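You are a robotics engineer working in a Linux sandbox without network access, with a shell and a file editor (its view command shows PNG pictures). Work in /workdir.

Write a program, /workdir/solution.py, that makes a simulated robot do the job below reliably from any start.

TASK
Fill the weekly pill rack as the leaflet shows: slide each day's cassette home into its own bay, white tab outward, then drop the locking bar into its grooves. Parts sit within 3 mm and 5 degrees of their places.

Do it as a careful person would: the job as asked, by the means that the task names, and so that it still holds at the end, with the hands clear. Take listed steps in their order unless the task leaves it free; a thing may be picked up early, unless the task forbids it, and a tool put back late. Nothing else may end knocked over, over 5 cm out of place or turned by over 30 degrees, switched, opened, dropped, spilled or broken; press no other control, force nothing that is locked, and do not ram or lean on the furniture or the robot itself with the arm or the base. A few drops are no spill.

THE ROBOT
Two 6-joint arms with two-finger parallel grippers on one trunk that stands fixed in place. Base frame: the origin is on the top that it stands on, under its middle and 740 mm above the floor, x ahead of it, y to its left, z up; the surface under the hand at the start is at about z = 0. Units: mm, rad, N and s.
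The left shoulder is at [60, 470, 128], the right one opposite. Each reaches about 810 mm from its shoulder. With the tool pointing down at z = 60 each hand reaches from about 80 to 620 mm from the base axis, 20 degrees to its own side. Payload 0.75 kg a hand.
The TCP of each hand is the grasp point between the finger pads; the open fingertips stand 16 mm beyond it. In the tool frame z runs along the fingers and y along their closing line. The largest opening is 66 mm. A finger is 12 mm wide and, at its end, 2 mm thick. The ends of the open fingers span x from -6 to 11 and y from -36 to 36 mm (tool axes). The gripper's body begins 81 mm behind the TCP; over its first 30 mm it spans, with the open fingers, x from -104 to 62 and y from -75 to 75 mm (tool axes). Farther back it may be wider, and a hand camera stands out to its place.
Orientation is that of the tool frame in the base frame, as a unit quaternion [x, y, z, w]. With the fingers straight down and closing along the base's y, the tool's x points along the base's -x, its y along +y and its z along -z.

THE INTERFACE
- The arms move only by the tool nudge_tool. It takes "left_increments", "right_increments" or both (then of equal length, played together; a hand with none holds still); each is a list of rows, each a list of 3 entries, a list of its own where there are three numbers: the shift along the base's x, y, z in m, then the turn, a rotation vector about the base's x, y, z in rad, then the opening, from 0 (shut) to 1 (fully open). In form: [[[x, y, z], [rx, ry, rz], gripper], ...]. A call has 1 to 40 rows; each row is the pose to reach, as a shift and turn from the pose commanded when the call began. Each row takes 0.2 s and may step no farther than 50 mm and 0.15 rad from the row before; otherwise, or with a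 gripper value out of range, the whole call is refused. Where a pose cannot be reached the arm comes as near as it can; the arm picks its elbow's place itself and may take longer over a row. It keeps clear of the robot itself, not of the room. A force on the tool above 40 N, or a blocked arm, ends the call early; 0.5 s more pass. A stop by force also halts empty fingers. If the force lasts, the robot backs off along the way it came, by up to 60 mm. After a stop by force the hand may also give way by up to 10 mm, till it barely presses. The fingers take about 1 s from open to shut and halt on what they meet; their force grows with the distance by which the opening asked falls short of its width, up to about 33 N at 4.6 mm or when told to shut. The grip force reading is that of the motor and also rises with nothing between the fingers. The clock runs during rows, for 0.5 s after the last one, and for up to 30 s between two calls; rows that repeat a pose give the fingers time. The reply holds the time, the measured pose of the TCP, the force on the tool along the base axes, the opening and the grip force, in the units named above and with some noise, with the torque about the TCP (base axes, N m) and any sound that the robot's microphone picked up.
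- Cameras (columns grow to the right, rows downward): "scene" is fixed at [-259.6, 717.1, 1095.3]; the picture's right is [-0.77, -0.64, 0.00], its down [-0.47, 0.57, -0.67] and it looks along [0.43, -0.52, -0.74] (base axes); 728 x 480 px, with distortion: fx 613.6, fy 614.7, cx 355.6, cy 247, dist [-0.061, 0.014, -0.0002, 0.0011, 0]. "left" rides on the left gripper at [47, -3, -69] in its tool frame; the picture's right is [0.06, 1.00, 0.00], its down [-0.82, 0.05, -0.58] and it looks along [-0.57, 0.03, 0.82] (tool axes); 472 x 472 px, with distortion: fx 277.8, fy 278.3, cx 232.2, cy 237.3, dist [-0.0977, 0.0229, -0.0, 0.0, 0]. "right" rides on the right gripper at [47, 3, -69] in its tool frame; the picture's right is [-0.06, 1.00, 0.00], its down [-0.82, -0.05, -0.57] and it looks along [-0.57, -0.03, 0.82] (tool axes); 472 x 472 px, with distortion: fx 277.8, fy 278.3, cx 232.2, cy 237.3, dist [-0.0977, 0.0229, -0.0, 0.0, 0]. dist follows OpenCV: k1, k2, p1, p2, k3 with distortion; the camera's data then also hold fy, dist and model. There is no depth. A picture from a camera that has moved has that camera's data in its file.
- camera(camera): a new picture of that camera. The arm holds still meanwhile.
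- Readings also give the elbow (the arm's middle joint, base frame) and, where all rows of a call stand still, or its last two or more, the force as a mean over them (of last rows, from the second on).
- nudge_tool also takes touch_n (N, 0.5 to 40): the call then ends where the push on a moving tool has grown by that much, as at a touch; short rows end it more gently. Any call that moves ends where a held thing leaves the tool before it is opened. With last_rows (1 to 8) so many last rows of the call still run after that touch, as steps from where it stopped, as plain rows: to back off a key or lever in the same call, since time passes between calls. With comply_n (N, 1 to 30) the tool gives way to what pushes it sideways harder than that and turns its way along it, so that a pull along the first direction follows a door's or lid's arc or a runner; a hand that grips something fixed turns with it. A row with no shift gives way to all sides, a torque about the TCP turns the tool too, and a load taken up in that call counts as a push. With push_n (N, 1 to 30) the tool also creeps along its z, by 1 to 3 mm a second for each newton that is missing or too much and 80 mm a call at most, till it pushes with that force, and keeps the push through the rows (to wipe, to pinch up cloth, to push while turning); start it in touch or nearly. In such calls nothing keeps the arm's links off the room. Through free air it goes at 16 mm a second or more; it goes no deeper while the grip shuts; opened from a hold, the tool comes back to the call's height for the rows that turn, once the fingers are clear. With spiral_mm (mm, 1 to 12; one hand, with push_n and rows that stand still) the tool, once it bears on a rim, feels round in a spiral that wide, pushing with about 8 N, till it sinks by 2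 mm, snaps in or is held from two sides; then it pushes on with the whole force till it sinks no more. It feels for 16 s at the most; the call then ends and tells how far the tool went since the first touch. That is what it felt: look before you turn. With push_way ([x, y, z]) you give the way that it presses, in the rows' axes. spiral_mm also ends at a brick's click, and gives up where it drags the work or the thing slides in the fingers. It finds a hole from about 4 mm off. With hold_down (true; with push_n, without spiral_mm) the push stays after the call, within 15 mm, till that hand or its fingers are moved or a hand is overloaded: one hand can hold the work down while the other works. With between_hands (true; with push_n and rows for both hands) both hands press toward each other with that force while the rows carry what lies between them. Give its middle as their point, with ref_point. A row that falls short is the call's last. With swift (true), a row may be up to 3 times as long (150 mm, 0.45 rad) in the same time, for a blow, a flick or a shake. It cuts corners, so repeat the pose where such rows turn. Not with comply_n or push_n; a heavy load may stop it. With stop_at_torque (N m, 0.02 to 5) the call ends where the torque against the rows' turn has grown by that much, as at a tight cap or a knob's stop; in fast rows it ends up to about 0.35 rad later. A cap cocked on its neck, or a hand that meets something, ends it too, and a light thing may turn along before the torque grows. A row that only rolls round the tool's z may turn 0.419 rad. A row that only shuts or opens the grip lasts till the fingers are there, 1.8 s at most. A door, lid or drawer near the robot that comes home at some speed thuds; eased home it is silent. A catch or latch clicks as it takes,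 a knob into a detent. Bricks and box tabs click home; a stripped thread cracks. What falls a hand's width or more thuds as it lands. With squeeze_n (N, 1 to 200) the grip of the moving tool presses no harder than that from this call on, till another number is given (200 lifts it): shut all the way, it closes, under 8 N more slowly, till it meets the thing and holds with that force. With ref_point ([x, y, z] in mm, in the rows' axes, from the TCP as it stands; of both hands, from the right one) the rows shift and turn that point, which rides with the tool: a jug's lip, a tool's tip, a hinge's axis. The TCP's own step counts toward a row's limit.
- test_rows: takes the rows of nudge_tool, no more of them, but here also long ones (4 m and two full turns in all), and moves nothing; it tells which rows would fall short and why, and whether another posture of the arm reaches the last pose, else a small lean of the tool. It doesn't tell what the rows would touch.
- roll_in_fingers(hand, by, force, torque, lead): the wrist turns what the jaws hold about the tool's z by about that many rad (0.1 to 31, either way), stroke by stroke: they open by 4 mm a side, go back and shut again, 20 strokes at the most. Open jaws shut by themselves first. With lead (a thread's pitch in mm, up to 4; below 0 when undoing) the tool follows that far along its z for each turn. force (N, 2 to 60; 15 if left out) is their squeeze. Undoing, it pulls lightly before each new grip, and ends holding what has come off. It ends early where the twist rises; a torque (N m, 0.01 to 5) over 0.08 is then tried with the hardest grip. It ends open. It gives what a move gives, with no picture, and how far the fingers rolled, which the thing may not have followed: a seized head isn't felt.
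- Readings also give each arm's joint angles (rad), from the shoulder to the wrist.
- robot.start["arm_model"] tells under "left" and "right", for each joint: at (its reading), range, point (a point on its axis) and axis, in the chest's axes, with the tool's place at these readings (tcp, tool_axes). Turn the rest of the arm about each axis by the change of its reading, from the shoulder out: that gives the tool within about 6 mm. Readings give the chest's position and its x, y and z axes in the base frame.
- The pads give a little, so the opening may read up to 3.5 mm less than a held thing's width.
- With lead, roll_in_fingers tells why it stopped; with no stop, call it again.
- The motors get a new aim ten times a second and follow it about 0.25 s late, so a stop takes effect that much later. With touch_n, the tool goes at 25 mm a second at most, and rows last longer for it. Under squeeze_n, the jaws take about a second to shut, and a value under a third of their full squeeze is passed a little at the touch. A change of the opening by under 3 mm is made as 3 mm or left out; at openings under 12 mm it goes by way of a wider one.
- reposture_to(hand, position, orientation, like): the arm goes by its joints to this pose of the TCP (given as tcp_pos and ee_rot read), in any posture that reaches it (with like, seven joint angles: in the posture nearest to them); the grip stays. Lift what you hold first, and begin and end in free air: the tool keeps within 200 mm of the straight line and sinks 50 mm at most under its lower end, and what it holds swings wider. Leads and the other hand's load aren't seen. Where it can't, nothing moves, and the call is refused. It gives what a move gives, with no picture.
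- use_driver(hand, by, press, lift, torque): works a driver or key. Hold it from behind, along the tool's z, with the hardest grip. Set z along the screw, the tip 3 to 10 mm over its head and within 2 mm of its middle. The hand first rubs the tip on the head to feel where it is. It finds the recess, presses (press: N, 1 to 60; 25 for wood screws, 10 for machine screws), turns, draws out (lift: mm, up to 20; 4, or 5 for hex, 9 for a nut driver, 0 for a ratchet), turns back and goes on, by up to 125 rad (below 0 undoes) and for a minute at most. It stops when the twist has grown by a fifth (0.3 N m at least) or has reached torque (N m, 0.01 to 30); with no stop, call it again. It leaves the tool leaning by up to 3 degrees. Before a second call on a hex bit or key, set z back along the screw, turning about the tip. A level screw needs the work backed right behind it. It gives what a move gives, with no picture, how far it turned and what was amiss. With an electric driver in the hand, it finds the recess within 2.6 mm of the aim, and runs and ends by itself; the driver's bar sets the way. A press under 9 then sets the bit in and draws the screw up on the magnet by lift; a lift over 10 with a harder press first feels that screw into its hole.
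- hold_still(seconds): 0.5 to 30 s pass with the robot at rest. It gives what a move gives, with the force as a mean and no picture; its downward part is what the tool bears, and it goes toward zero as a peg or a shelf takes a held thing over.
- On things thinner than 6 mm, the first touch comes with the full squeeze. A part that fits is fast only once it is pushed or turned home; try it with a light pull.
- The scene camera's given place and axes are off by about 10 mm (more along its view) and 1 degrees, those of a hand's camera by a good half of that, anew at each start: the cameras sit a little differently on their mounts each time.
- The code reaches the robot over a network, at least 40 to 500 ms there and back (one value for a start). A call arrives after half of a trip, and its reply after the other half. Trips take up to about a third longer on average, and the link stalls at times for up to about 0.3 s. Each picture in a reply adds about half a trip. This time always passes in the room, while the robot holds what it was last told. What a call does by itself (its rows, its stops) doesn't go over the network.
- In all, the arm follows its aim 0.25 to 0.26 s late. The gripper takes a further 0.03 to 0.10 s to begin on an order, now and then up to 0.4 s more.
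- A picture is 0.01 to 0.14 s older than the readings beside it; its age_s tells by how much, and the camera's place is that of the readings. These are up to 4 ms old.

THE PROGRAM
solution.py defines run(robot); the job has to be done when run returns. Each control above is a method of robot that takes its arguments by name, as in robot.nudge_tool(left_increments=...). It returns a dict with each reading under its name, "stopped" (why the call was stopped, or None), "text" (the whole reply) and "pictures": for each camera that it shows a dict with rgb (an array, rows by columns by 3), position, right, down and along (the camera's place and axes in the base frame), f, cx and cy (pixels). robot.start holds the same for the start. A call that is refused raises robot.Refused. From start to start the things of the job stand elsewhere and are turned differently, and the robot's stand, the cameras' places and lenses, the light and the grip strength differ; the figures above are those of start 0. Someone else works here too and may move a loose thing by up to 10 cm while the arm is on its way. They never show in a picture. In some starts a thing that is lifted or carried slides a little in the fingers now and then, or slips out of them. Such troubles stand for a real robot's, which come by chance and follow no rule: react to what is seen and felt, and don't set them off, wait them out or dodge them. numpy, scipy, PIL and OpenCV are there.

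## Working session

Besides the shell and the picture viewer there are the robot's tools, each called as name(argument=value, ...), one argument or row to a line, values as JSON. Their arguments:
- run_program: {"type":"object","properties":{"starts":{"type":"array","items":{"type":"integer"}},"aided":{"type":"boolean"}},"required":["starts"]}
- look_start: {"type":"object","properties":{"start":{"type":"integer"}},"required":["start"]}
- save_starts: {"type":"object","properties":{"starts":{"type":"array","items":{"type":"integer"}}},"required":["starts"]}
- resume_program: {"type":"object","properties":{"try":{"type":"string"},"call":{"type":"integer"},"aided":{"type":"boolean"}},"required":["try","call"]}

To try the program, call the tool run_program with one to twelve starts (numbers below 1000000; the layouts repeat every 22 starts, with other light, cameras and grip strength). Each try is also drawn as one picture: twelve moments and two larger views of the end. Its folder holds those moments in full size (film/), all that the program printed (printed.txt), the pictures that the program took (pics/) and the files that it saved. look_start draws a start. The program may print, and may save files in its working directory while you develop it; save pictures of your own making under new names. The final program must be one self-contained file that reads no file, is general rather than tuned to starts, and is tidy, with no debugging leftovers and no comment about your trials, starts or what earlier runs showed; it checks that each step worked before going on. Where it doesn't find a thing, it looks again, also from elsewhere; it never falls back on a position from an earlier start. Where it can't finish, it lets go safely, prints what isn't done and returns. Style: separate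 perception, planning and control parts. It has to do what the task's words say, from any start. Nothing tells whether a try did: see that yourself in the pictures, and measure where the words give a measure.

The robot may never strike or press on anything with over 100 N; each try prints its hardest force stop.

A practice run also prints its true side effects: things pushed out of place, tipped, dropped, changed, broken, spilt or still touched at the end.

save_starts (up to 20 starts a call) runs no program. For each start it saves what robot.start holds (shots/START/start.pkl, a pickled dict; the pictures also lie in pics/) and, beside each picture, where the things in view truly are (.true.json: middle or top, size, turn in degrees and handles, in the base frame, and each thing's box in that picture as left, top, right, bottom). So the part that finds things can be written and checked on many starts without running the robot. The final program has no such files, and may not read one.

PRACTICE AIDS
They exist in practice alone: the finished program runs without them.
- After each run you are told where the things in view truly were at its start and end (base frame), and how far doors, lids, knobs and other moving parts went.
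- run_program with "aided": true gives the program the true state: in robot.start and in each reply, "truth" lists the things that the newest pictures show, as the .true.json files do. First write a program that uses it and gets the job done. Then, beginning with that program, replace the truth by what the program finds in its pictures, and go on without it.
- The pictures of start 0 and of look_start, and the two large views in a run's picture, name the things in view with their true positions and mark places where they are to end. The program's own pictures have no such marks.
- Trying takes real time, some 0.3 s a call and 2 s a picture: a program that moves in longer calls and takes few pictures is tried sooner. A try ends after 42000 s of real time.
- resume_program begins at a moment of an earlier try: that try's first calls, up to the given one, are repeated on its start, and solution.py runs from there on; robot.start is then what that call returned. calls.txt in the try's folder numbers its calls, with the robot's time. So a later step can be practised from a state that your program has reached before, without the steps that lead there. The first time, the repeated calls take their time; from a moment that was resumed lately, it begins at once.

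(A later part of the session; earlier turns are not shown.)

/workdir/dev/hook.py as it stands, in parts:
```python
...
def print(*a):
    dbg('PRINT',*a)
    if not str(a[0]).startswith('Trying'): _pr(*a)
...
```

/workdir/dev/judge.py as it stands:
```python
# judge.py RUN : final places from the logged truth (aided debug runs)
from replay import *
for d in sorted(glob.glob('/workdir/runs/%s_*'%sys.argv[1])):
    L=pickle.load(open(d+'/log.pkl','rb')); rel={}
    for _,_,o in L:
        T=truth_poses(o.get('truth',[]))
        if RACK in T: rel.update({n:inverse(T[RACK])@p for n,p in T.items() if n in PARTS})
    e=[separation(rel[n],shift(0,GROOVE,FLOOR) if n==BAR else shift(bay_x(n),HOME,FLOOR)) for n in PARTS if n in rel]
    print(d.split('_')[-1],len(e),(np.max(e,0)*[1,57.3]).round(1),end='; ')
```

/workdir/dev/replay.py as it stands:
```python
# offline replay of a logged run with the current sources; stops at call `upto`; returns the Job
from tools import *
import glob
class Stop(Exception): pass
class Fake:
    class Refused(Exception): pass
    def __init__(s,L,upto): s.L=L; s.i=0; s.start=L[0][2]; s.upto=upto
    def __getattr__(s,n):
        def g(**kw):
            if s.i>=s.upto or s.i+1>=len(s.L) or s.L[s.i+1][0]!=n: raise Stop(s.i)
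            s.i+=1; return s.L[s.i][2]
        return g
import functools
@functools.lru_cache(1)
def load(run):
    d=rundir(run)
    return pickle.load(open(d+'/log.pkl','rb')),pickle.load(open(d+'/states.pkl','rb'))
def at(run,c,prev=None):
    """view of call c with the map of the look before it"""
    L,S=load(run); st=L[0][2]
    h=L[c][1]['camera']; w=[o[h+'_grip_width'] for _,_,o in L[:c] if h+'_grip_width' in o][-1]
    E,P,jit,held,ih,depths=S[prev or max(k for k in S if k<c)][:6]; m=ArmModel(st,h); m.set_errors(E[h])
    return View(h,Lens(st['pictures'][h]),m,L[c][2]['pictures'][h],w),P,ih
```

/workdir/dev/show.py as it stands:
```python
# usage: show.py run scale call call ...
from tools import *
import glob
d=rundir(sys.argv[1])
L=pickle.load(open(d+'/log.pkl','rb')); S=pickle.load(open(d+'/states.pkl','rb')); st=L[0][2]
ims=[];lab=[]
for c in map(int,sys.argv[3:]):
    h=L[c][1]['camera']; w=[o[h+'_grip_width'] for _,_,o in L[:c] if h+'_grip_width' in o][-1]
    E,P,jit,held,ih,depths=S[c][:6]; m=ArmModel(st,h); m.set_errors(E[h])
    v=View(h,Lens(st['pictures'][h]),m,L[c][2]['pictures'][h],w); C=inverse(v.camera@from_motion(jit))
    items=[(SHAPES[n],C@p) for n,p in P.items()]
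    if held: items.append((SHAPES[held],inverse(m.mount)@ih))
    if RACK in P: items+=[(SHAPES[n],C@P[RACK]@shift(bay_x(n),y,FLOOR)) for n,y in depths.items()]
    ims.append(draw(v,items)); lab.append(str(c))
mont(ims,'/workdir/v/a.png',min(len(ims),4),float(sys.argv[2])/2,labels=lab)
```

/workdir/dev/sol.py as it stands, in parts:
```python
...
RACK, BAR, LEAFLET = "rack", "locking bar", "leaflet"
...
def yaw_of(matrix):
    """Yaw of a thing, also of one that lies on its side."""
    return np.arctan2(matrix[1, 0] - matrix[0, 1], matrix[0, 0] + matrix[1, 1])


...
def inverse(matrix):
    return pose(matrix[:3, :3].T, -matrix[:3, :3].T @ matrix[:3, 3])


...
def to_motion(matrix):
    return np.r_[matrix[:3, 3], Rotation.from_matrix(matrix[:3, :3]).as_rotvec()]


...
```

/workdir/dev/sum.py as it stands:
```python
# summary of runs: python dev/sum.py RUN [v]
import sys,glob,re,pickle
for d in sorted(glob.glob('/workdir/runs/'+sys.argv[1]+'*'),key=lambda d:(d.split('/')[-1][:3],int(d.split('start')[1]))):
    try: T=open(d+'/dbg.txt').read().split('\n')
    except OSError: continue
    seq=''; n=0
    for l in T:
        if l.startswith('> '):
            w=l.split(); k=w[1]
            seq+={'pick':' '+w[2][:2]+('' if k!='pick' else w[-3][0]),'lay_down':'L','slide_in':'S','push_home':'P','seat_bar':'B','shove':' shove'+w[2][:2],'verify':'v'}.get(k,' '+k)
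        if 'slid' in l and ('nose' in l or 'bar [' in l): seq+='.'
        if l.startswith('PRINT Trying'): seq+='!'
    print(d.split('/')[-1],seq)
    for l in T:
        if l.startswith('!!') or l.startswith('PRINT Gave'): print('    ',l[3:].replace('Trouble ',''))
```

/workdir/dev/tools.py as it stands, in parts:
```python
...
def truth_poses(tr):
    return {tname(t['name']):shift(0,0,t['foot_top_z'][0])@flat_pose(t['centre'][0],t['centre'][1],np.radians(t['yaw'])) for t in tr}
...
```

run_program(
  starts=[48,49,53,54,55,57,59,46,52,56],
  aided=true,
)

```text
start 48: the program ran to its end; ended at 844 s after 413 calls; force stops 0; side effects: none; picture: runs/022_start48/film.png
truly, at the start (base frame, mm): weekly pill rack middle [219.0, -108.0, 16.0], turned 169.0 degrees; monday pill cassette middle [152.0, -341.0, 11.0], turned -89.0 degrees; tuesday pill cassette middle [172.0, 237.0, 11.0], turned -20.0 degrees; wednesday pill cassette middle [328.0, -246.0, 11.0], turned -79.0 degrees; thursday pill cassette middle [521.0, 166.0, 11.0], turned 80.0 degrees; friday pill cassette middle [303.0, -392.0, 11.0], turned 81.0 degrees; saturday pill cassette middle [290.0, 59.0, 11.0], turned 167.0 degrees; sunday pill cassette middle [463.0, -185.0, 11.0], turned -165.0 degrees; locking bar middle [381.0, 192.0, 22.0], turned -80.0 degrees; leaflet middle [622.0, -110.0, 133.0], turned -89.0 degrees
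truly, at the end (base frame, mm): weekly pill rack middle [213.0, -121.0, 16.0], turned 171.0 degrees; monday pill cassette middle [307.0, -143.0, 17.0], turned 171.0 degrees; tuesday pill cassette middle [276.0, -138.0, 17.0], turned 171.0 degrees; wednesday pill cassette middle [244.0, -134.0, 17.0], turned 171.0 degrees; thursday pill cassette middle [212.0, -129.0, 17.0], turned 171.0 degrees; friday pill cassette middle [180.0, -124.0, 17.0], turned 171.0 degrees; saturday pill cassette middle [148.0, -119.0, 17.0], turned 171.0 degrees; sunday pill cassette middle [117.0, -114.0, 17.0], turned 171.0 degrees; locking bar middle [221.0, -66.0, 28.0], turned 171.0 degrees
The rack is filled and locked.

start 49: the program ran to its end; ended at 1232 s after 476 calls; force stops 0; side effects: none; picture: runs/022_start49/film.png
truly, at the start (base frame, mm): weekly pill rack middle [284.0, -60.0, 16.0], turned 174.0 degrees; monday pill cassette middle [233.0, -398.0, 11.0], turned -100.0 degrees; tuesday pill cassette middle [179.0, 262.0, 11.0], turned 110.0 degrees; wednesday pill cassette middle [438.0, -449.0, 11.0], turned 76.0 degrees; thursday pill cassette middle [262.0, 73.0, 11.0], turned -92.0 degrees; friday pill cassette middle [311.0, -263.0, 11.0], turned -131.0 degrees; saturday pill cassette middle [248.0, 160.0, 11.0], turned 93.0 degrees; sunday pill cassette middle [559.0, -332.0, 11.0], turned -58.0 degrees; locking bar middle [358.0, 158.0, 22.0], turned -91.0 degrees; leaflet middle [565.0, -29.0, 133.0], turned -99.0 degrees
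truly, at the end (base frame, mm): weekly pill rack middle [282.0, -78.0, 16.0], turned 174.0 degrees; monday pill cassette middle [377.0, -95.0, 17.0], turned 174.0 degrees; tuesday pill cassette middle [345.0, -92.0, 17.0], turned 174.0 degrees; wednesday pill cassette middle [313.0, -89.0, 17.0], turned 174.0 degrees; thursday pill cassette middle [281.0, -86.0, 17.0], turned 174.0 degrees; friday pill cassette middle [250.0, -83.0, 17.0], turned 174.0 degrees; saturday pill cassette middle [217.0, -79.0, 17.0], turned 174.0 degrees; sunday pill cassette middle [185.0, -76.0, 17.0], turned 174.0 degrees; locking bar middle [288.0, -23.0, 28.0], turned 174.0 degrees
The rack is filled and locked.

start 53: the program ran to its end; ended at 1108 s after 470 calls; force stops 0; side effects: none; picture: runs/022_start53/film.png
truly, at the start (base frame, mm): weekly pill rack middle [343.0, -141.0, 16.0], turned 179.0 degrees; monday pill cassette middle [402.0, -397.0, 11.0], turned -104.0 degrees; tuesday pill cassette middle [314.0, 255.0, 11.0], turned -81.0 degrees; wednesday pill cassette middle [360.0, -565.0, 11.0], turned 8.0 degrees; thursday pill cassette middle [309.0, 25.0, 11.0], turned 155.0 degrees; friday pill cassette middle [198.0, -400.0, 11.0], turned -149.0 degrees; saturday pill cassette middle [167.0, 153.0, 11.0], turned 53.0 degrees; sunday pill cassette middle [325.0, -320.0, 11.0], turned 92.0 degrees; locking bar middle [447.0, 194.0, 22.0], turned -67.0 degrees; leaflet middle [598.0, -158.0, 133.0], turned -86.0 degrees
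truly, at the end (base frame, mm): weekly pill rack middle [339.0, -151.0, 16.0], turned 172.0 degrees; monday pill cassette middle [433.0, -171.0, 17.0], turned 172.0 degrees; tuesday pill cassette middle [402.0, -167.0, 17.0], turned 172.0 degrees; thursday pill cassette middle [338.0, -158.0, 17.0], turned 172.0 degrees; friday pill cassette middle [307.0, -154.0, 17.0], turned 172.0 degrees; saturday pill cassette middle [274.0, -150.0, 17.0], turned 173.0 degrees; sunday pill cassette middle [243.0, -145.0, 17.0], turned 173.0 degrees; locking bar middle [346.0, -96.0, 28.0], turned 172.0 degrees; leaflet middle [598.0, -158.0, 133.0], turned -86.0 degrees
The rack is filled and locked.

start 54: the program ran to its end; ended at 1010 s after 394 calls; force stops 0; side effects: none; picture: runs/022_start54/film.png
truly, at the start (base frame, mm): weekly pill rack middle [284.0, -86.0, 16.0], turned 142.0 degrees; monday pill cassette middle [229.0, -382.0, 11.0], turned -81.0 degrees; tuesday pill cassette middle [269.0, 123.0, 11.0], turned 144.0 degrees; wednesday pill cassette middle [191.0, -299.0, 11.0], turned 56.0 degrees; thursday pill cassette middle [445.0, 173.0, 11.0], turned -120.0 degrees; friday pill cassette middle [227.0, -522.0, 11.0], turned -125.0 degrees; saturday pill cassette middle [106.0, 138.0, 11.0], turned -92.0 degrees; sunday pill cassette middle [373.0, -396.0, 11.0], turned -45.0 degrees; locking bar middle [350.0, 189.0, 22.0], turned -92.0 degrees; leaflet middle [576.0, -145.0, 133.0], turned -91.0 degrees
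truly, at the end (base frame, mm): weekly pill rack middle [304.0, -67.0, 16.0], turned 148.0 degrees; monday pill cassette middle [381.0, -124.0, 17.0], turned 148.0 degrees; tuesday pill cassette middle [354.0, -108.0, 17.0], turned 148.0 degrees; wednesday pill cassette middle [327.0, -91.0, 17.0], turned 148.0 degrees; thursday pill cassette middle [300.0, -74.0, 17.0], turned 148.0 degrees; friday pill cassette middle [273.0, -57.0, 17.0], turned 148.0 degrees; saturday pill cassette middle [245.0, -40.0, 17.0], turned 148.0 degrees; sunday pill cassette middle [218.0, -23.0, 17.0], turned 148.0 degrees; locking bar middle [332.0, -20.0, 28.0], turned 148.0 degrees; leaflet middle [576.0, -145.0, 133.0], turned -91.0 degrees
The rack is filled and locked.

start 55: the program ran to its end; ended at 840 s after 344 calls; force stops 0; side effects: none; picture: runs/022_start55/film.png
truly, at the start (base frame, mm): weekly pill rack middle [295.0, -144.0, 16.0], turned -163.0 degrees; monday pill cassette middle [114.0, -327.0, 11.0], turned -100.0 degrees; tuesday pill cassette middle [234.0, 277.0, 11.0], turned 52.0 degrees; wednesday pill cassette middle [277.0, -310.0, 11.0], turned 87.0 degrees; thursday pill cassette middle [213.0, 78.0, 11.0], turned 17.0 degrees; friday pill cassette middle [486.0, -433.0, 11.0], turned 132.0 degrees; saturday pill cassette middle [327.0, 79.0, 11.0], turned -146.0 degrees; sunday pill cassette middle [397.0, -344.0, 11.0], turned 4.0 degrees; locking bar middle [406.0, 106.0, 22.0], turned -84.0 degrees; leaflet middle [577.0, -11.0, 133.0], turned -92.0 degrees
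truly, at the end (base frame, mm): weekly pill rack middle [297.0, -160.0, 16.0], turned -163.0 degrees; monday pill cassette middle [391.0, -138.0, 17.0], turned -162.0 degrees; tuesday pill cassette middle [360.0, -148.0, 17.0], turned -162.0 degrees; wednesday pill cassette middle [330.0, -157.0, 17.0], turned -162.0 degrees; friday pill cassette middle [269.0, -177.0, 17.0], turned -163.0 degrees; saturday pill cassette middle [238.0, -186.0, 17.0], turned -163.0 degrees; sunday pill cassette middle [207.0, -196.0, 17.0], turned -163.0 degrees; locking bar middle [280.0, -107.0, 28.0], turned -162.0 degrees
The rack is filled and locked.

start 57: the program ran to its end; ended at 1200 s after 482 calls; force stops 0; side effects: none; picture: runs/022_start57/film.png
truly, at the start (base frame, mm): weekly pill rack middle [279.0, -45.0, 16.0], turned 134.0 degrees; monday pill cassette middle [284.0, -321.0, 11.0], turned 112.0 degrees; tuesday pill cassette middle [187.0, 243.0, 11.0], turned -10.0 degrees; wednesday pill cassette middle [167.0, -233.0, 11.0], turned -103.0 degrees; thursday pill cassette middle [563.0, 242.0, 11.0], turned -12.0 degrees; friday pill cassette middle [354.0, -482.0, 11.0], turned 162.0 degrees; saturday pill cassette middle [311.0, 201.0, 11.0], turned -79.0 degrees; sunday pill cassette middle [466.0, -385.0, 11.0], turned -113.0 degrees; locking bar middle [414.0, 274.0, 22.0], turned -90.0 degrees
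truly, at the end (base frame, mm): weekly pill rack middle [260.0, -29.0, 16.0], turned 134.0 degrees; monday pill cassette middle [321.0, -103.0, 17.0], turned 134.0 degrees; tuesday pill cassette middle [299.0, -80.0, 17.0], turned 134.0 degrees; wednesday pill cassette middle [277.0, -57.0, 17.0], turned 134.0 degrees; thursday pill cassette middle [254.0, -34.0, 17.0], turned 134.0 degrees; friday pill cassette middle [232.0, -11.0, 17.0], turned 134.0 degrees; saturday pill cassette middle [210.0, 12.0, 17.0], turned 134.0 degrees; sunday pill cassette middle [188.0, 35.0, 17.0], turned 134.0 degrees; locking bar middle [299.0, 10.0, 28.0], turned 134.0 degrees
The rack is filled and locked.

start 59: the program ran to its end; ended at 1136 s after 512 calls; force stops 0; side effects: none; picture: runs/022_start59/film.png
truly, at the start (base frame, mm): weekly pill rack middle [366.0, -175.0, 16.0], turned 90.0 degrees; monday pill cassette middle [292.0, -403.0, 11.0], turned -108.0 degrees; tuesday pill cassette middle [510.0, 231.0, 11.0], turned -38.0 degrees; wednesday pill cassette middle [161.0, -160.0, 11.0], turned -103.0 degrees; thursday pill cassette middle [177.0, 41.0, 11.0], turned 54.0 degrees; friday pill cassette middle [250.0, -512.0, 11.0], turned -53.0 degrees; saturday pill cassette middle [131.0, 169.0, 11.0], turned -51.0 degrees; sunday pill cassette middle [435.0, -407.0, 11.0], turned -171.0 degrees; locking bar middle [390.0, 145.0, 22.0], turned -82.0 degrees; leaflet middle [613.0, -82.0, 133.0], turned -90.0 degrees
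truly, at the end (base frame, mm): weekly pill rack middle [356.0, -173.0, 16.0], turned 92.0 degrees; locking bar middle [411.0, -171.0, 28.0], turned 92.0 degrees
The rack is filled and locked.

start 46: the program ran to its end; ended at 850 s after 343 calls; force stops 0; side effects: none; picture: runs/022_start46/film.png
truly, at the start (base frame, mm): weekly pill rack middle [405.0, -122.0, 16.0], turned -98.0 degrees; monday pill cassette middle [161.0, -181.0, 11.0], turned -56.0 degrees; tuesday pill cassette middle [452.0, 117.0, 11.0], turned 5.0 degrees; wednesday pill cassette middle [249.0, -94.0, 11.0], turned 86.0 degrees; thursday pill cassette middle [184.0, -2.0, 11.0], turned 65.0 degrees; friday pill cassette middle [310.0, -474.0, 11.0], turned 9.0 degrees; saturday pill cassette middle [327.0, 206.0, 11.0], turned -176.0 degrees; sunday pill cassette middle [246.0, -343.0, 11.0], turned 21.0 degrees; locking bar middle [402.0, 183.0, 22.0], turned -92.0 degrees; leaflet middle [608.0, -41.0, 133.0], turned -90.0 degrees
truly, at the end (base frame, mm): weekly pill rack middle [414.0, -122.0, 16.0], turned -97.0 degrees; monday pill cassette middle [434.0, -27.0, 17.0], turned -97.0 degrees; tuesday pill cassette middle [430.0, -59.0, 17.0], turned -97.0 degrees; wednesday pill cassette middle [426.0, -91.0, 17.0], turned -97.0 degrees; thursday pill cassette middle [422.0, -123.0, 17.0], turned -97.0 degrees; friday pill cassette middle [418.0, -154.0, 17.0], turned -97.0 degrees; saturday pill cassette middle [414.0, -187.0, 17.0], turned -97.0 degrees; sunday pill cassette middle [410.0, -218.0, 17.0], turned -97.0 degrees; locking bar middle [360.0, -114.0, 28.0], turned -97.0 degrees
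The rack is filled and locked.

start 52: the program ran to its end; ended at 869 s after 352 calls; force stops 0; side effects: none; picture: runs/022_start52/film.png
truly, at the start (base frame, mm): weekly pill rack middle [403.0, -122.0, 16.0], turned -90.0 degrees; monday pill cassette middle [239.0, -89.0, 11.0], turned 89.0 degrees; tuesday pill cassette middle [228.0, 257.0, 11.0], turned 42.0 degrees; wednesday pill cassette middle [243.0, -210.0, 11.0], turned -7.0 degrees; thursday pill cassette middle [532.0, 163.0, 11.0], turned 4.0 degrees; friday pill cassette middle [284.0, -361.0, 11.0], turned 32.0 degrees; saturday pill cassette middle [155.0, -6.0, 11.0], turned 67.0 degrees; sunday pill cassette middle [379.0, -378.0, 11.0], turned 14.0 degrees; locking bar middle [345.0, 202.0, 22.0], turned -67.0 degrees; leaflet middle [609.0, -177.0, 133.0], turned -89.0 degrees
truly, at the end (base frame, mm): weekly pill rack middle [415.0, -120.0, 16.0], turned -90.0 degrees; monday pill cassette middle [422.0, -23.0, 17.0], turned -90.0 degrees; tuesday pill cassette middle [422.0, -55.0, 17.0], turned -90.0 degrees; wednesday pill cassette middle [422.0, -87.0, 17.0], turned -90.0 degrees; saturday pill cassette middle [423.0, -184.0, 17.0], turned -90.0 degrees; sunday pill cassette middle [423.0, -216.0, 17.0], turned -90.0 degrees; locking bar middle [360.0, -120.0, 28.0], turned -90.0 degrees; leaflet middle [609.0, -177.0, 133.0], turned -89.0 degrees
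The rack is filled and locked.

start 56: the program ran to its end; ended at 969 s after 411 calls; force stops 0; side effects: none; picture: runs/022_start56/film.png
truly, at the start (base frame, mm): weekly pill rack middle [383.0, -153.0, 16.0], turned -89.0 degrees; monday pill cassette middle [83.0, -294.0, 11.0], turned -93.0 degrees; tuesday pill cassette middle [107.0, 109.0, 11.0], turned -157.0 degrees; wednesday pill cassette middle [234.0, -152.0, 11.0], turned 69.0 degrees; thursday pill cassette middle [194.0, -33.0, 11.0], turned 28.0 degrees; friday pill cassette middle [397.0, -486.0, 11.0], turned -92.0 degrees; saturday pill cassette middle [426.0, 149.0, 11.0], turned 169.0 degrees; sunday pill cassette middle [427.0, -408.0, 11.0], turned -112.0 degrees; locking bar middle [317.0, 198.0, 22.0], turned -94.0 degrees; leaflet middle [596.0, -93.0, 133.0], turned -96.0 degrees
truly, at the end (base frame, mm): weekly pill rack middle [431.0, -175.0, 16.0], turned -98.0 degrees; monday pill cassette middle [452.0, -81.0, 17.0], turned -98.0 degrees; tuesday pill cassette middle [448.0, -113.0, 17.0], turned -98.0 degrees; friday pill cassette middle [434.0, -208.0, 17.0], turned -98.0 degrees; saturday pill cassette middle [430.0, -240.0, 17.0], turned -98.0 degrees; sunday pill cassette middle [425.0, -272.0, 17.0], turned -98.0 degrees; locking bar middle [376.0, -167.0, 28.0], turned -98.0 degrees
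Not done: locking bar.
```

```bash
cd /workdir; python dev/sum.py 022; cd dev; python judge.py 022; echo; tail -42 ../runs/022_start56/dbg.txt | grep -v swing | cut -c1-140
```

```text
022_start46  MorS...Pv TulS...Pv WerS......Pv ThrS....Pv FrrS....Pv SalL SarS...Pv SurS...Pvvvvvvvv lolL lorB...
022_start48  Sal! MorL MorS....Pv TulS....Pv WerS......Pv ThlS...Pv FrrL FrlS...Pv SalS...Pv SurL SulS......Pvvvvvvvv lolB......
     the Saturday is not where it was call 34
022_start49  lolL MorS.....Pv TulS...Pv ThlL WerS...Pv ThlS...Pv FrrS....Pv SalS...Pv Sur! SurL SulS...Pvvvvvvvv lolB.!L lolL lolB....!L lolL lolB......
     the Sunday has to be approached anew call 278
     the rack is not where it was call 358
     the locking bar has turned in the fingers call 414
022_start52  MorS...Pv TulL TurS...Pv WerS...Pv ThlL ThrS...Pv FrrS...Pv SarS...Pv SurS! SurS....Pvvvvvvvv lolL lorB...
     the Sunday slipped out of the fingers call 264
022_start53  shovera Mor! MorL MorS......PvPv TulL TurS......Pv WerS...Pv Thr! ThlL ThrS...Pv FrrL FrrS...Pv SalS...Pv SurS....PvvPvvvvvvvvvvvvvv lolL lorB...... shoverav
     the Monday has to be approached anew call 44
     the Thursday has to be approached anew call 203
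022_start54  shovera shovera MorS.....Pv TulS...Pv WerS...Pv ThlS...Pv FrrS...Pv SalS...Pv SurL SulS...Pvvvvvvvv lolB...... shoverav
022_start55  SalL Mor! MorS...Pv TulS...Pv WerS...Pv ThrS......Pv FrrS...Pv SalS......Pv SurS...Pvvvvvvvv lolB...
     the Monday is not where it was call 49
022_start56  ThrL MorS...PvPv TurS.....Pv WerS...Pv ThrS...Pv FrrS....Pv Sal! SalL SarS...Pv SurS....Pvvvvvvvv lolL lorB......!v!v!v!v!v!v!v!
     the Saturday is not where it was call 231
022_start57  shovera shovera MorS......PvPv TulL TurS...PvPv WerS......PvPv ThlS...Pv FrrS....Pv SalS...Pv Sur! SurS....PvvvPvvvvvvvvvvvvv lolB...... shoverav
     the Sunday has to be approached anew call 333
022_start59  shovera MorS...PvPv TulL TurS...PvPv WerS...PvPv ThrS......PvPv FrrS...PvPv SalL SarS...PvPv SurS...PvPvvvvvvvv lolL lorB........... shoverav
start46 8 [1.4 0. ]; start48 8 [1.4 0. ]; start49 8 [1.1 0. ]; start52 8 [1.4 0. ]; start53 8 [1.3 1. ]; start54 8 [1.2 0. ]; start55 8 [1.6 1. ]; start56 8 [1. 0.]; start57 8 [1. 0.]; start59 8 [0.8 0. ]; 
  look#394 r rac
  grooves [ -0.2 -55.2   5.3   5.6   0.1   1.1]
PRINT Trying again: the rack could not be shoved far enough.
> verify locking bar call 394
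  look#396 r rac
  grooves [ -0.2 -55.2   5.2  -3.6  -0.2   0.6]
PRINT Trying again: the rack could not be shoved far enough.
> verify locking bar call 396
  look#398 r rac
  grooves [ -0.2 -55.3   5.2  -3.1   1.    1.8]
PRINT Trying again: the rack could not be shoved far enough.
> verify locking bar call 398
  look#400 r rac
  grooves [ -0.2 -55.3   5.3  -3.3   0.7   0.4]
PRINT Trying again: the rack could not be shoved far enough.
> verify locking bar call 400
  look#402 r rac
  grooves [ -0.2 -55.2   5.3  -3.2   0.1  -0.2]
PRINT Trying again: the rack could not be shoved far enough.
  look#404 r lea,rac
> verify locking bar call 404
  look#406 r rac
  grooves [ -0.3 -55.3   5.4  -3.4   0.9   0.8]
PRINT Trying again: the rack could not be shoved far enough.
> verify locking bar call 406
  look#408 r rac
  grooves [ -0.2 -55.4   5.4  -5.4  -0.4   0.2]
PRINT Trying again: the rack could not be shoved far enough.
> verify locking bar call 408
  look#410 r rac
  grooves [ -0.2 -55.3   5.4  -4.4   0.8   1.4]
PRINT Trying again: the rack could not be shoved far enough.
PRINT Not done: locking bar.
```

```bash
cd /workdir/dev && cat > t28.py <<'E'
# t28.py RUN : where the rack truly drifted
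from replay import *
for d in sorted(glob.glob('/workdir/runs/%s_*'%sys.argv[1])):
    L=pickle.load(open(d+'/log.pkl','rb')); last=None; out=[]; tot=collections.Counter()
    for c,(n,kw,o) in enumerate(L):
        T=truth_poses(o.get('truth',[]))
        if RACK in T:
            if last is not None:
                m=to_motion(inverse(last)@T[RACK]); m=np.array([m[0],m[1],m[5]*57.3]); tag=kw.get('tag','').split()
                tot[tag[0] if tag else '']+=m[1]
                if np.abs(m).max()>2.6: out.append('%d:%s%s(%d,%d,%d)'%(c,tag[0][:2] if tag else '',tag[-1][:2] if tag else '',*m.round()))
            last=T[RACK]
    print(d.split('_')[-1],{k:round(v) for k,v in tot.items() if abs(v)>2},' '.join(out))
E
python t28.py 022; grep -E "nose|depth|> (slide|push)" ../runs/022_start56/dbg.txt | sed -E 's/slid \[[^]]*\]//' | cut -c1-90 | sed -n 1,48p
```

```text
start46 {'slide_in': 5, 'push_home': 4} 
start48 {'slide_in': 3, 'push_home': 12} 255:puFr(0,4,2)
start49 {'slide_in': 10, 'push_home': 8} 
start52 {'slide_in': 4, 'push_home': 8} 
start53 {'shove': -6, 'slide_in': 5, 'push_home': 12} 37:shri(0,15,0) 38:shri(0,5,0) 462:shri(-2,-21,-7) 463:shri(0,-5,-2)
start54 {'shove': -39, 'slide_in': 8, 'push_home': 8} 44:shri(6,-23,11) 58:shle(-5,32,9) 59:shle(0,5,2) 385:shri(-8,-45,-15) 386:shri(0,-6,-2)
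start55 {'slide_in': 3, 'push_home': 14} 120:puTu(1,3,-1)
start56 {'slide_in': 15, 'push_home': 34} 58:slMo(1,10,-4) 70:puMo(17,28,-10)
start57 {'shove': -8, 'slide_in': 8, 'push_home': 9} 41:shri(5,23,-10) 42:shri(-1,3,-1) 52:shri(14,0,-3) 53:shri(4,0,-1) 220:puWe(-1,3,0) 241:slTh(-2,3,-1) 473:shri(7,-32,16) 474:shri(0,-3,1)
start59 {'slide_in': 6, 'push_home': 7, 'seat_bar': -3} 43:shri(0,25,-1) 44:shri(1,8,1) 504:shri(0,-27,0) 505:shri(0,-6,0)
> slide_in right Monday call 50
  look#52 r rac,Wed,Mon  nose [ -1.3 -17.   44.9 -14.7   0.  175.5]
  look#55 r rac,Mon  nose [ -1.7  -7.2   1.  -16.5  -7.9 172.4]
  look#57 r rac,Mon  nose [ -0.6   7.2   1.3  -7.6   4.2 138.5]
  depth Monday -70.0 rack [ 397.1 -153.2] -92.6
> push_home Monday call 62
  depth Monday -46.7 rack [ 425.2 -173. ] -101.4
> push_home Monday call 75
  depth Monday 7.1 rack [ 425.3 -173. ] -101.4
> slide_in right Tuesday call 97
  look#99 r Tue,rac,Wed  nose [   2.1  -11.9   39.6  -18.9   -5.9 -163.3]
  look#106 r Tue,rac  nose [  -0.7   -8.3    1.   -21.     6.1 -161.8]
  look#112 r Tue,rac  nose [   0.7   -5.8    0.7  -24.2    6.6 -167.2]
  look#115 r Tue,rac  nose [   2.1   -7.9    2.3  -23.3    5.7 -167.4]
  look#117 r Tue,rac  nose [  -0.2    5.6   -0.2  -17.7    2.1 -132.3]
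  depth Tuesday -67.1 rack [ 425.9 -172.3] -101.7
> push_home Tuesday call 122
  depth Tuesday 7.0 rack [ 426.3 -172.3] -101.7
> slide_in right Wednesday call 141
  look#143 r rac,Wed  nose [ -0.8 -12.1  40.9 -14.4  -4.  176.7]
  look#146 r rac,Wed  nose [ -2.8  -7.6   1.6 -13.6  -1.9 174.6]
  look#148 r rac,Wed  nose [ -0.    4.6   0.5 -19.3  -0.8 145.7]
  depth Wednesday -66.5 rack [ 426.6 -173.3] -101.4
> push_home Wednesday call 153
  depth Wednesday 7.0 rack [ 426.7 -173.4] -101.4
> slide_in right Thursday call 171
  look#173 r rac,Thu  nose [   1.   -12.2   40.4  -14.     4.3 -161.8]
  look#178 r rac,Thu  nose [   1.4   -7.6    2.1  -15.7    1.7 -168. ]
  look#180 r rac,Thu  nose [  -0.     5.5    0.4   -3.5   -5.4 -144.7]
  depth Thursday -67.3 rack [ 427.5 -172.3] -101.4
> push_home Thursday call 185
  depth Thursday 7.0 rack [ 428.3 -172.4] -101.1
> slide_in right Friday call 203
  look#205 r rac,Fri  nose [  3.6 -17.9  36.6 -20.2 -14.1 173.7]
  look#208 r rac,Fri  nose [ -3.1  -7.4   2.7 -13.4   0.3 171. ]
  look#210 r rac,Fri  nose [ -1.6  -7.8   1.  -23.2  -2.7 173.2]
  look#212 r rac,Fri  nose [ -0.6   8.7   0.5 -16.9   4.1 140.9]
  depth Friday -64.4 rack [ 428.7 -172.4] -100.9
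> push_home Friday call 217
  depth Friday 7.0 rack [ 429.9 -173. ] -100.4
> slide_in right Saturday call 257
  look#260 r rac,Sat  nose [ -0.6 -13.   34.8 -50.8  -7.4 171.5]
  look#265 r rac,Sat  nose [ -1.4  -6.1   2.5 -13.4  -0.6 169.8]
  look#267 r rac,Sat  nose [ -0.5   8.5   1.5  -7.9   0.8 142.9]
  depth Saturday -69.3 rack [ 432.4 -173.4] -99.2
> push_home Saturday call 272
  depth Saturday 7.0 rack [ 434.4 -173.9] -98.5
> slide_in right Sunday call 290
```

```bash
cd /workdir/dev && grep -E "look#(5[0-9]|6[0-9]|7[0-9]) " ../runs/022_start56/dbg.txt | cut -c1-130; python - <<'E'
from replay import *
L,S=load('022.56'); h='right'
for c in range(55,84):
    n,kw,o=L[c]; T=truth_poses(o.get('truth',[]))
    s='%d %s '%(c,n[:3])
    if n!='camera': s+='%s w%.0f F%s'%(np.round(o[h+'_tcp_pos']),o[h+'_grip_width'],np.round(o[h+'_ft_force']))
    if RACK in T: s+=' R%s %d'%(T[RACK][:2,3],round(np.degrees(yaw_of(T[RACK]))))
    if RACK in T and 'Monday' in T: s+=' M%s'%((to_motion(inverse(T[RACK])@T['Monday'])*[1,1,1,0,0,57.3])[[0,1,2,5]].round(1))+str([t['foot_top_z'] for t in o['truth'] if 'monday' in t['name']])
    print(s)
E
python show.py 022.56 .8 57 62 64 75
```

```text
  look#52 r rac,Wed,Mon slid [ 0.  -0.   0.2  4.4 -0.9  5. ] nose [ -1.3 -17.   44.9 -14.7   0.  175.5]
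  look#55 r rac,Mon slid [ 0.   0.   0.1  2.8 -0.5  0.6] nose [ -1.7  -7.2   1.  -16.5  -7.9 172.4]
  look#57 r rac,Mon slid [ 0.   0.1  0.3 11.  -0.3 -0.3] nose [ -0.6   7.2   1.3  -7.6   4.2 138.5]
  look#62 r rac
  look#64 r lea,rac
  look#75 r rac
  look#77 r lea,rac
55 cam  R[ 383. -153.] -89 M[ -87.8 -103.5    7.    10. ][[7.0, 32.0]]
56 nud [279. -75.  29.] w27 F[-5. -9.  0.] R[ 383. -154.] -89 M[-88.6 -88.5   7.    8. ][[7.0, 31.0]]
57 cam  R[ 383. -154.] -89 M[-88.6 -88.5   7.    8. ][[7.0, 31.0]]
58 nud [301. -64.  29.] w27 F[-7. -8. -1.] R[ 393. -155.] -93 M[-91.7 -83.9   7.    4. ][[7.0, 31.0]]
59 nud [301. -64.  30.] w38 F[2. 4. 0.] R[ 393. -155.] -93 M[-92.7 -84.    4.    4. ][[4.0, 29.0]]
60 nud [301. -62.  80.] w38 F[-1. -2. -5.] R[ 393. -155.] -93 M[-92.7 -84.    4.    4. ][[4.0, 29.0]]
61 nud [302. -62.  83.] w66 F[-1. -1. -5.] R[ 393. -155.] -93 M[-92.7 -84.    4.    4. ][[4.0, 29.0]]
62 cam  R[ 393. -155.] -93 M[-92.7 -84.    4.    4. ][[4.0, 29.0]]
63 nud [261. -66.  75.] w66 F[1. 2. 3.] R[ 393. -155.] -93 M[-92.7 -84.    4.    4. ][[4.0, 29.0]]
64 cam  R[ 393. -155.] -93 M[-92.7 -84.    4.    4. ][[4.0, 29.0]]
65 nud [261. -66.  74.] w0 F[-0.  3.  3.] R[ 393. -155.] -93 M[-92.7 -84.    4.    4. ][[4.0, 29.0]]
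66 nud [263. -63.  37.] w0 F[1. 2. 5.] R[ 393. -155.] -93 M[-92.7 -84.    2.    4. ][[2.0, 29.0]]
67 nud [263. -63.  35.] w0 F[1. 2. 6.] R[ 393. -155.] -93 M[-92.7 -84.    1.    4. ][[0.0, 30.0]]
68 nud [263. -63.  35.] w0 F[-1.  1.  7.] R[ 393. -155.] -93 M[-92.7 -84.    0.    4. ][[-1.0, 30.0]]
69 nud [263. -64.  35.] w0 F[-1. -1.  7.] R[ 393. -155.] -93 M[-92.7 -84.    0.    4. ][[-1.0, 30.0]]
70 nud [343. -63.  35.] w0 F[-7. -6.  8.] R[ 420. -173.] -103 M[-95.3 -49.7   1.    1. ][[-1.0, 34.0]]
71 nud [346. -62.  35.] w0 F[-6. -3.  7.] R[ 421. -173.] -104 M[-95.8 -49.7   1.    1. ][[-1.0, 34.0]]
72 nud [337. -73.  65.] w0 F[ 0. -1. -5.] R[ 421. -175.] -102 M[-95.3 -46.8   6.    1. ][[6.0, 28.0]]
73 nud [311. -62.  73.] w0 F[1. 2. 3.] R[ 421. -175.] -102 M[-95.3 -46.8   6.    1. ][[6.0, 28.0]]
74 nud [310. -62.  72.] w66 F[-1. -1.  1.] R[ 421. -175.] -102 M[-95.3 -46.8   6.    1. ][[6.0, 28.0]]
75 cam  R[ 421. -175.] -102 M[-95.3 -46.8   6.    1. ][[6.0, 28.0]]
76 nud [329. -71.  70.] w66 F[-1. -1.  2.] R[ 421. -175.] -102 M[-95.3 -46.8   6.    1. ][[6.0, 28.0]]
77 cam  R[ 421. -175.] -102 M[-95.3 -46.8   6.    1. ][[6.0, 28.0]]
78 nud [328. -72.  69.] w0 F[-0. -1.  3.] R[ 421. -175.] -102 M[-95.3 -46.8   6.    1. ][[6.0, 28.0]]
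79 nud [328. -70.  39.] w0 F[1. 1. 3.] R[ 421. -175.] -102 M[-95.3 -46.8   6.    1. ][[6.0, 28.0]]
80 nud [328. -69.  35.] w0 F[2. 2. 3.] R[ 421. -175.] -102 M[-95.3 -46.8   6.    1. ][[6.0, 28.0]]
81 nud [329. -71.  31.] w0 F[1. 3. 2.] R[ 421. -175.] -102 M[-95.3 -46.8   6.    1. ][[6.0, 28.0]]
82 nud [328. -69.  32.] w0 F[-1.  0. -4.] R[ 421. -175.] -102 M[-95.3 -46.8   6.    1. ][[6.0, 28.0]]
83 nud [392. -83.  36.] w0 F[-6. -8.  1.] R[ 421. -175.] -102 M[-96.8   8.1   6.    0. ][[6.0, 28.0]]
```

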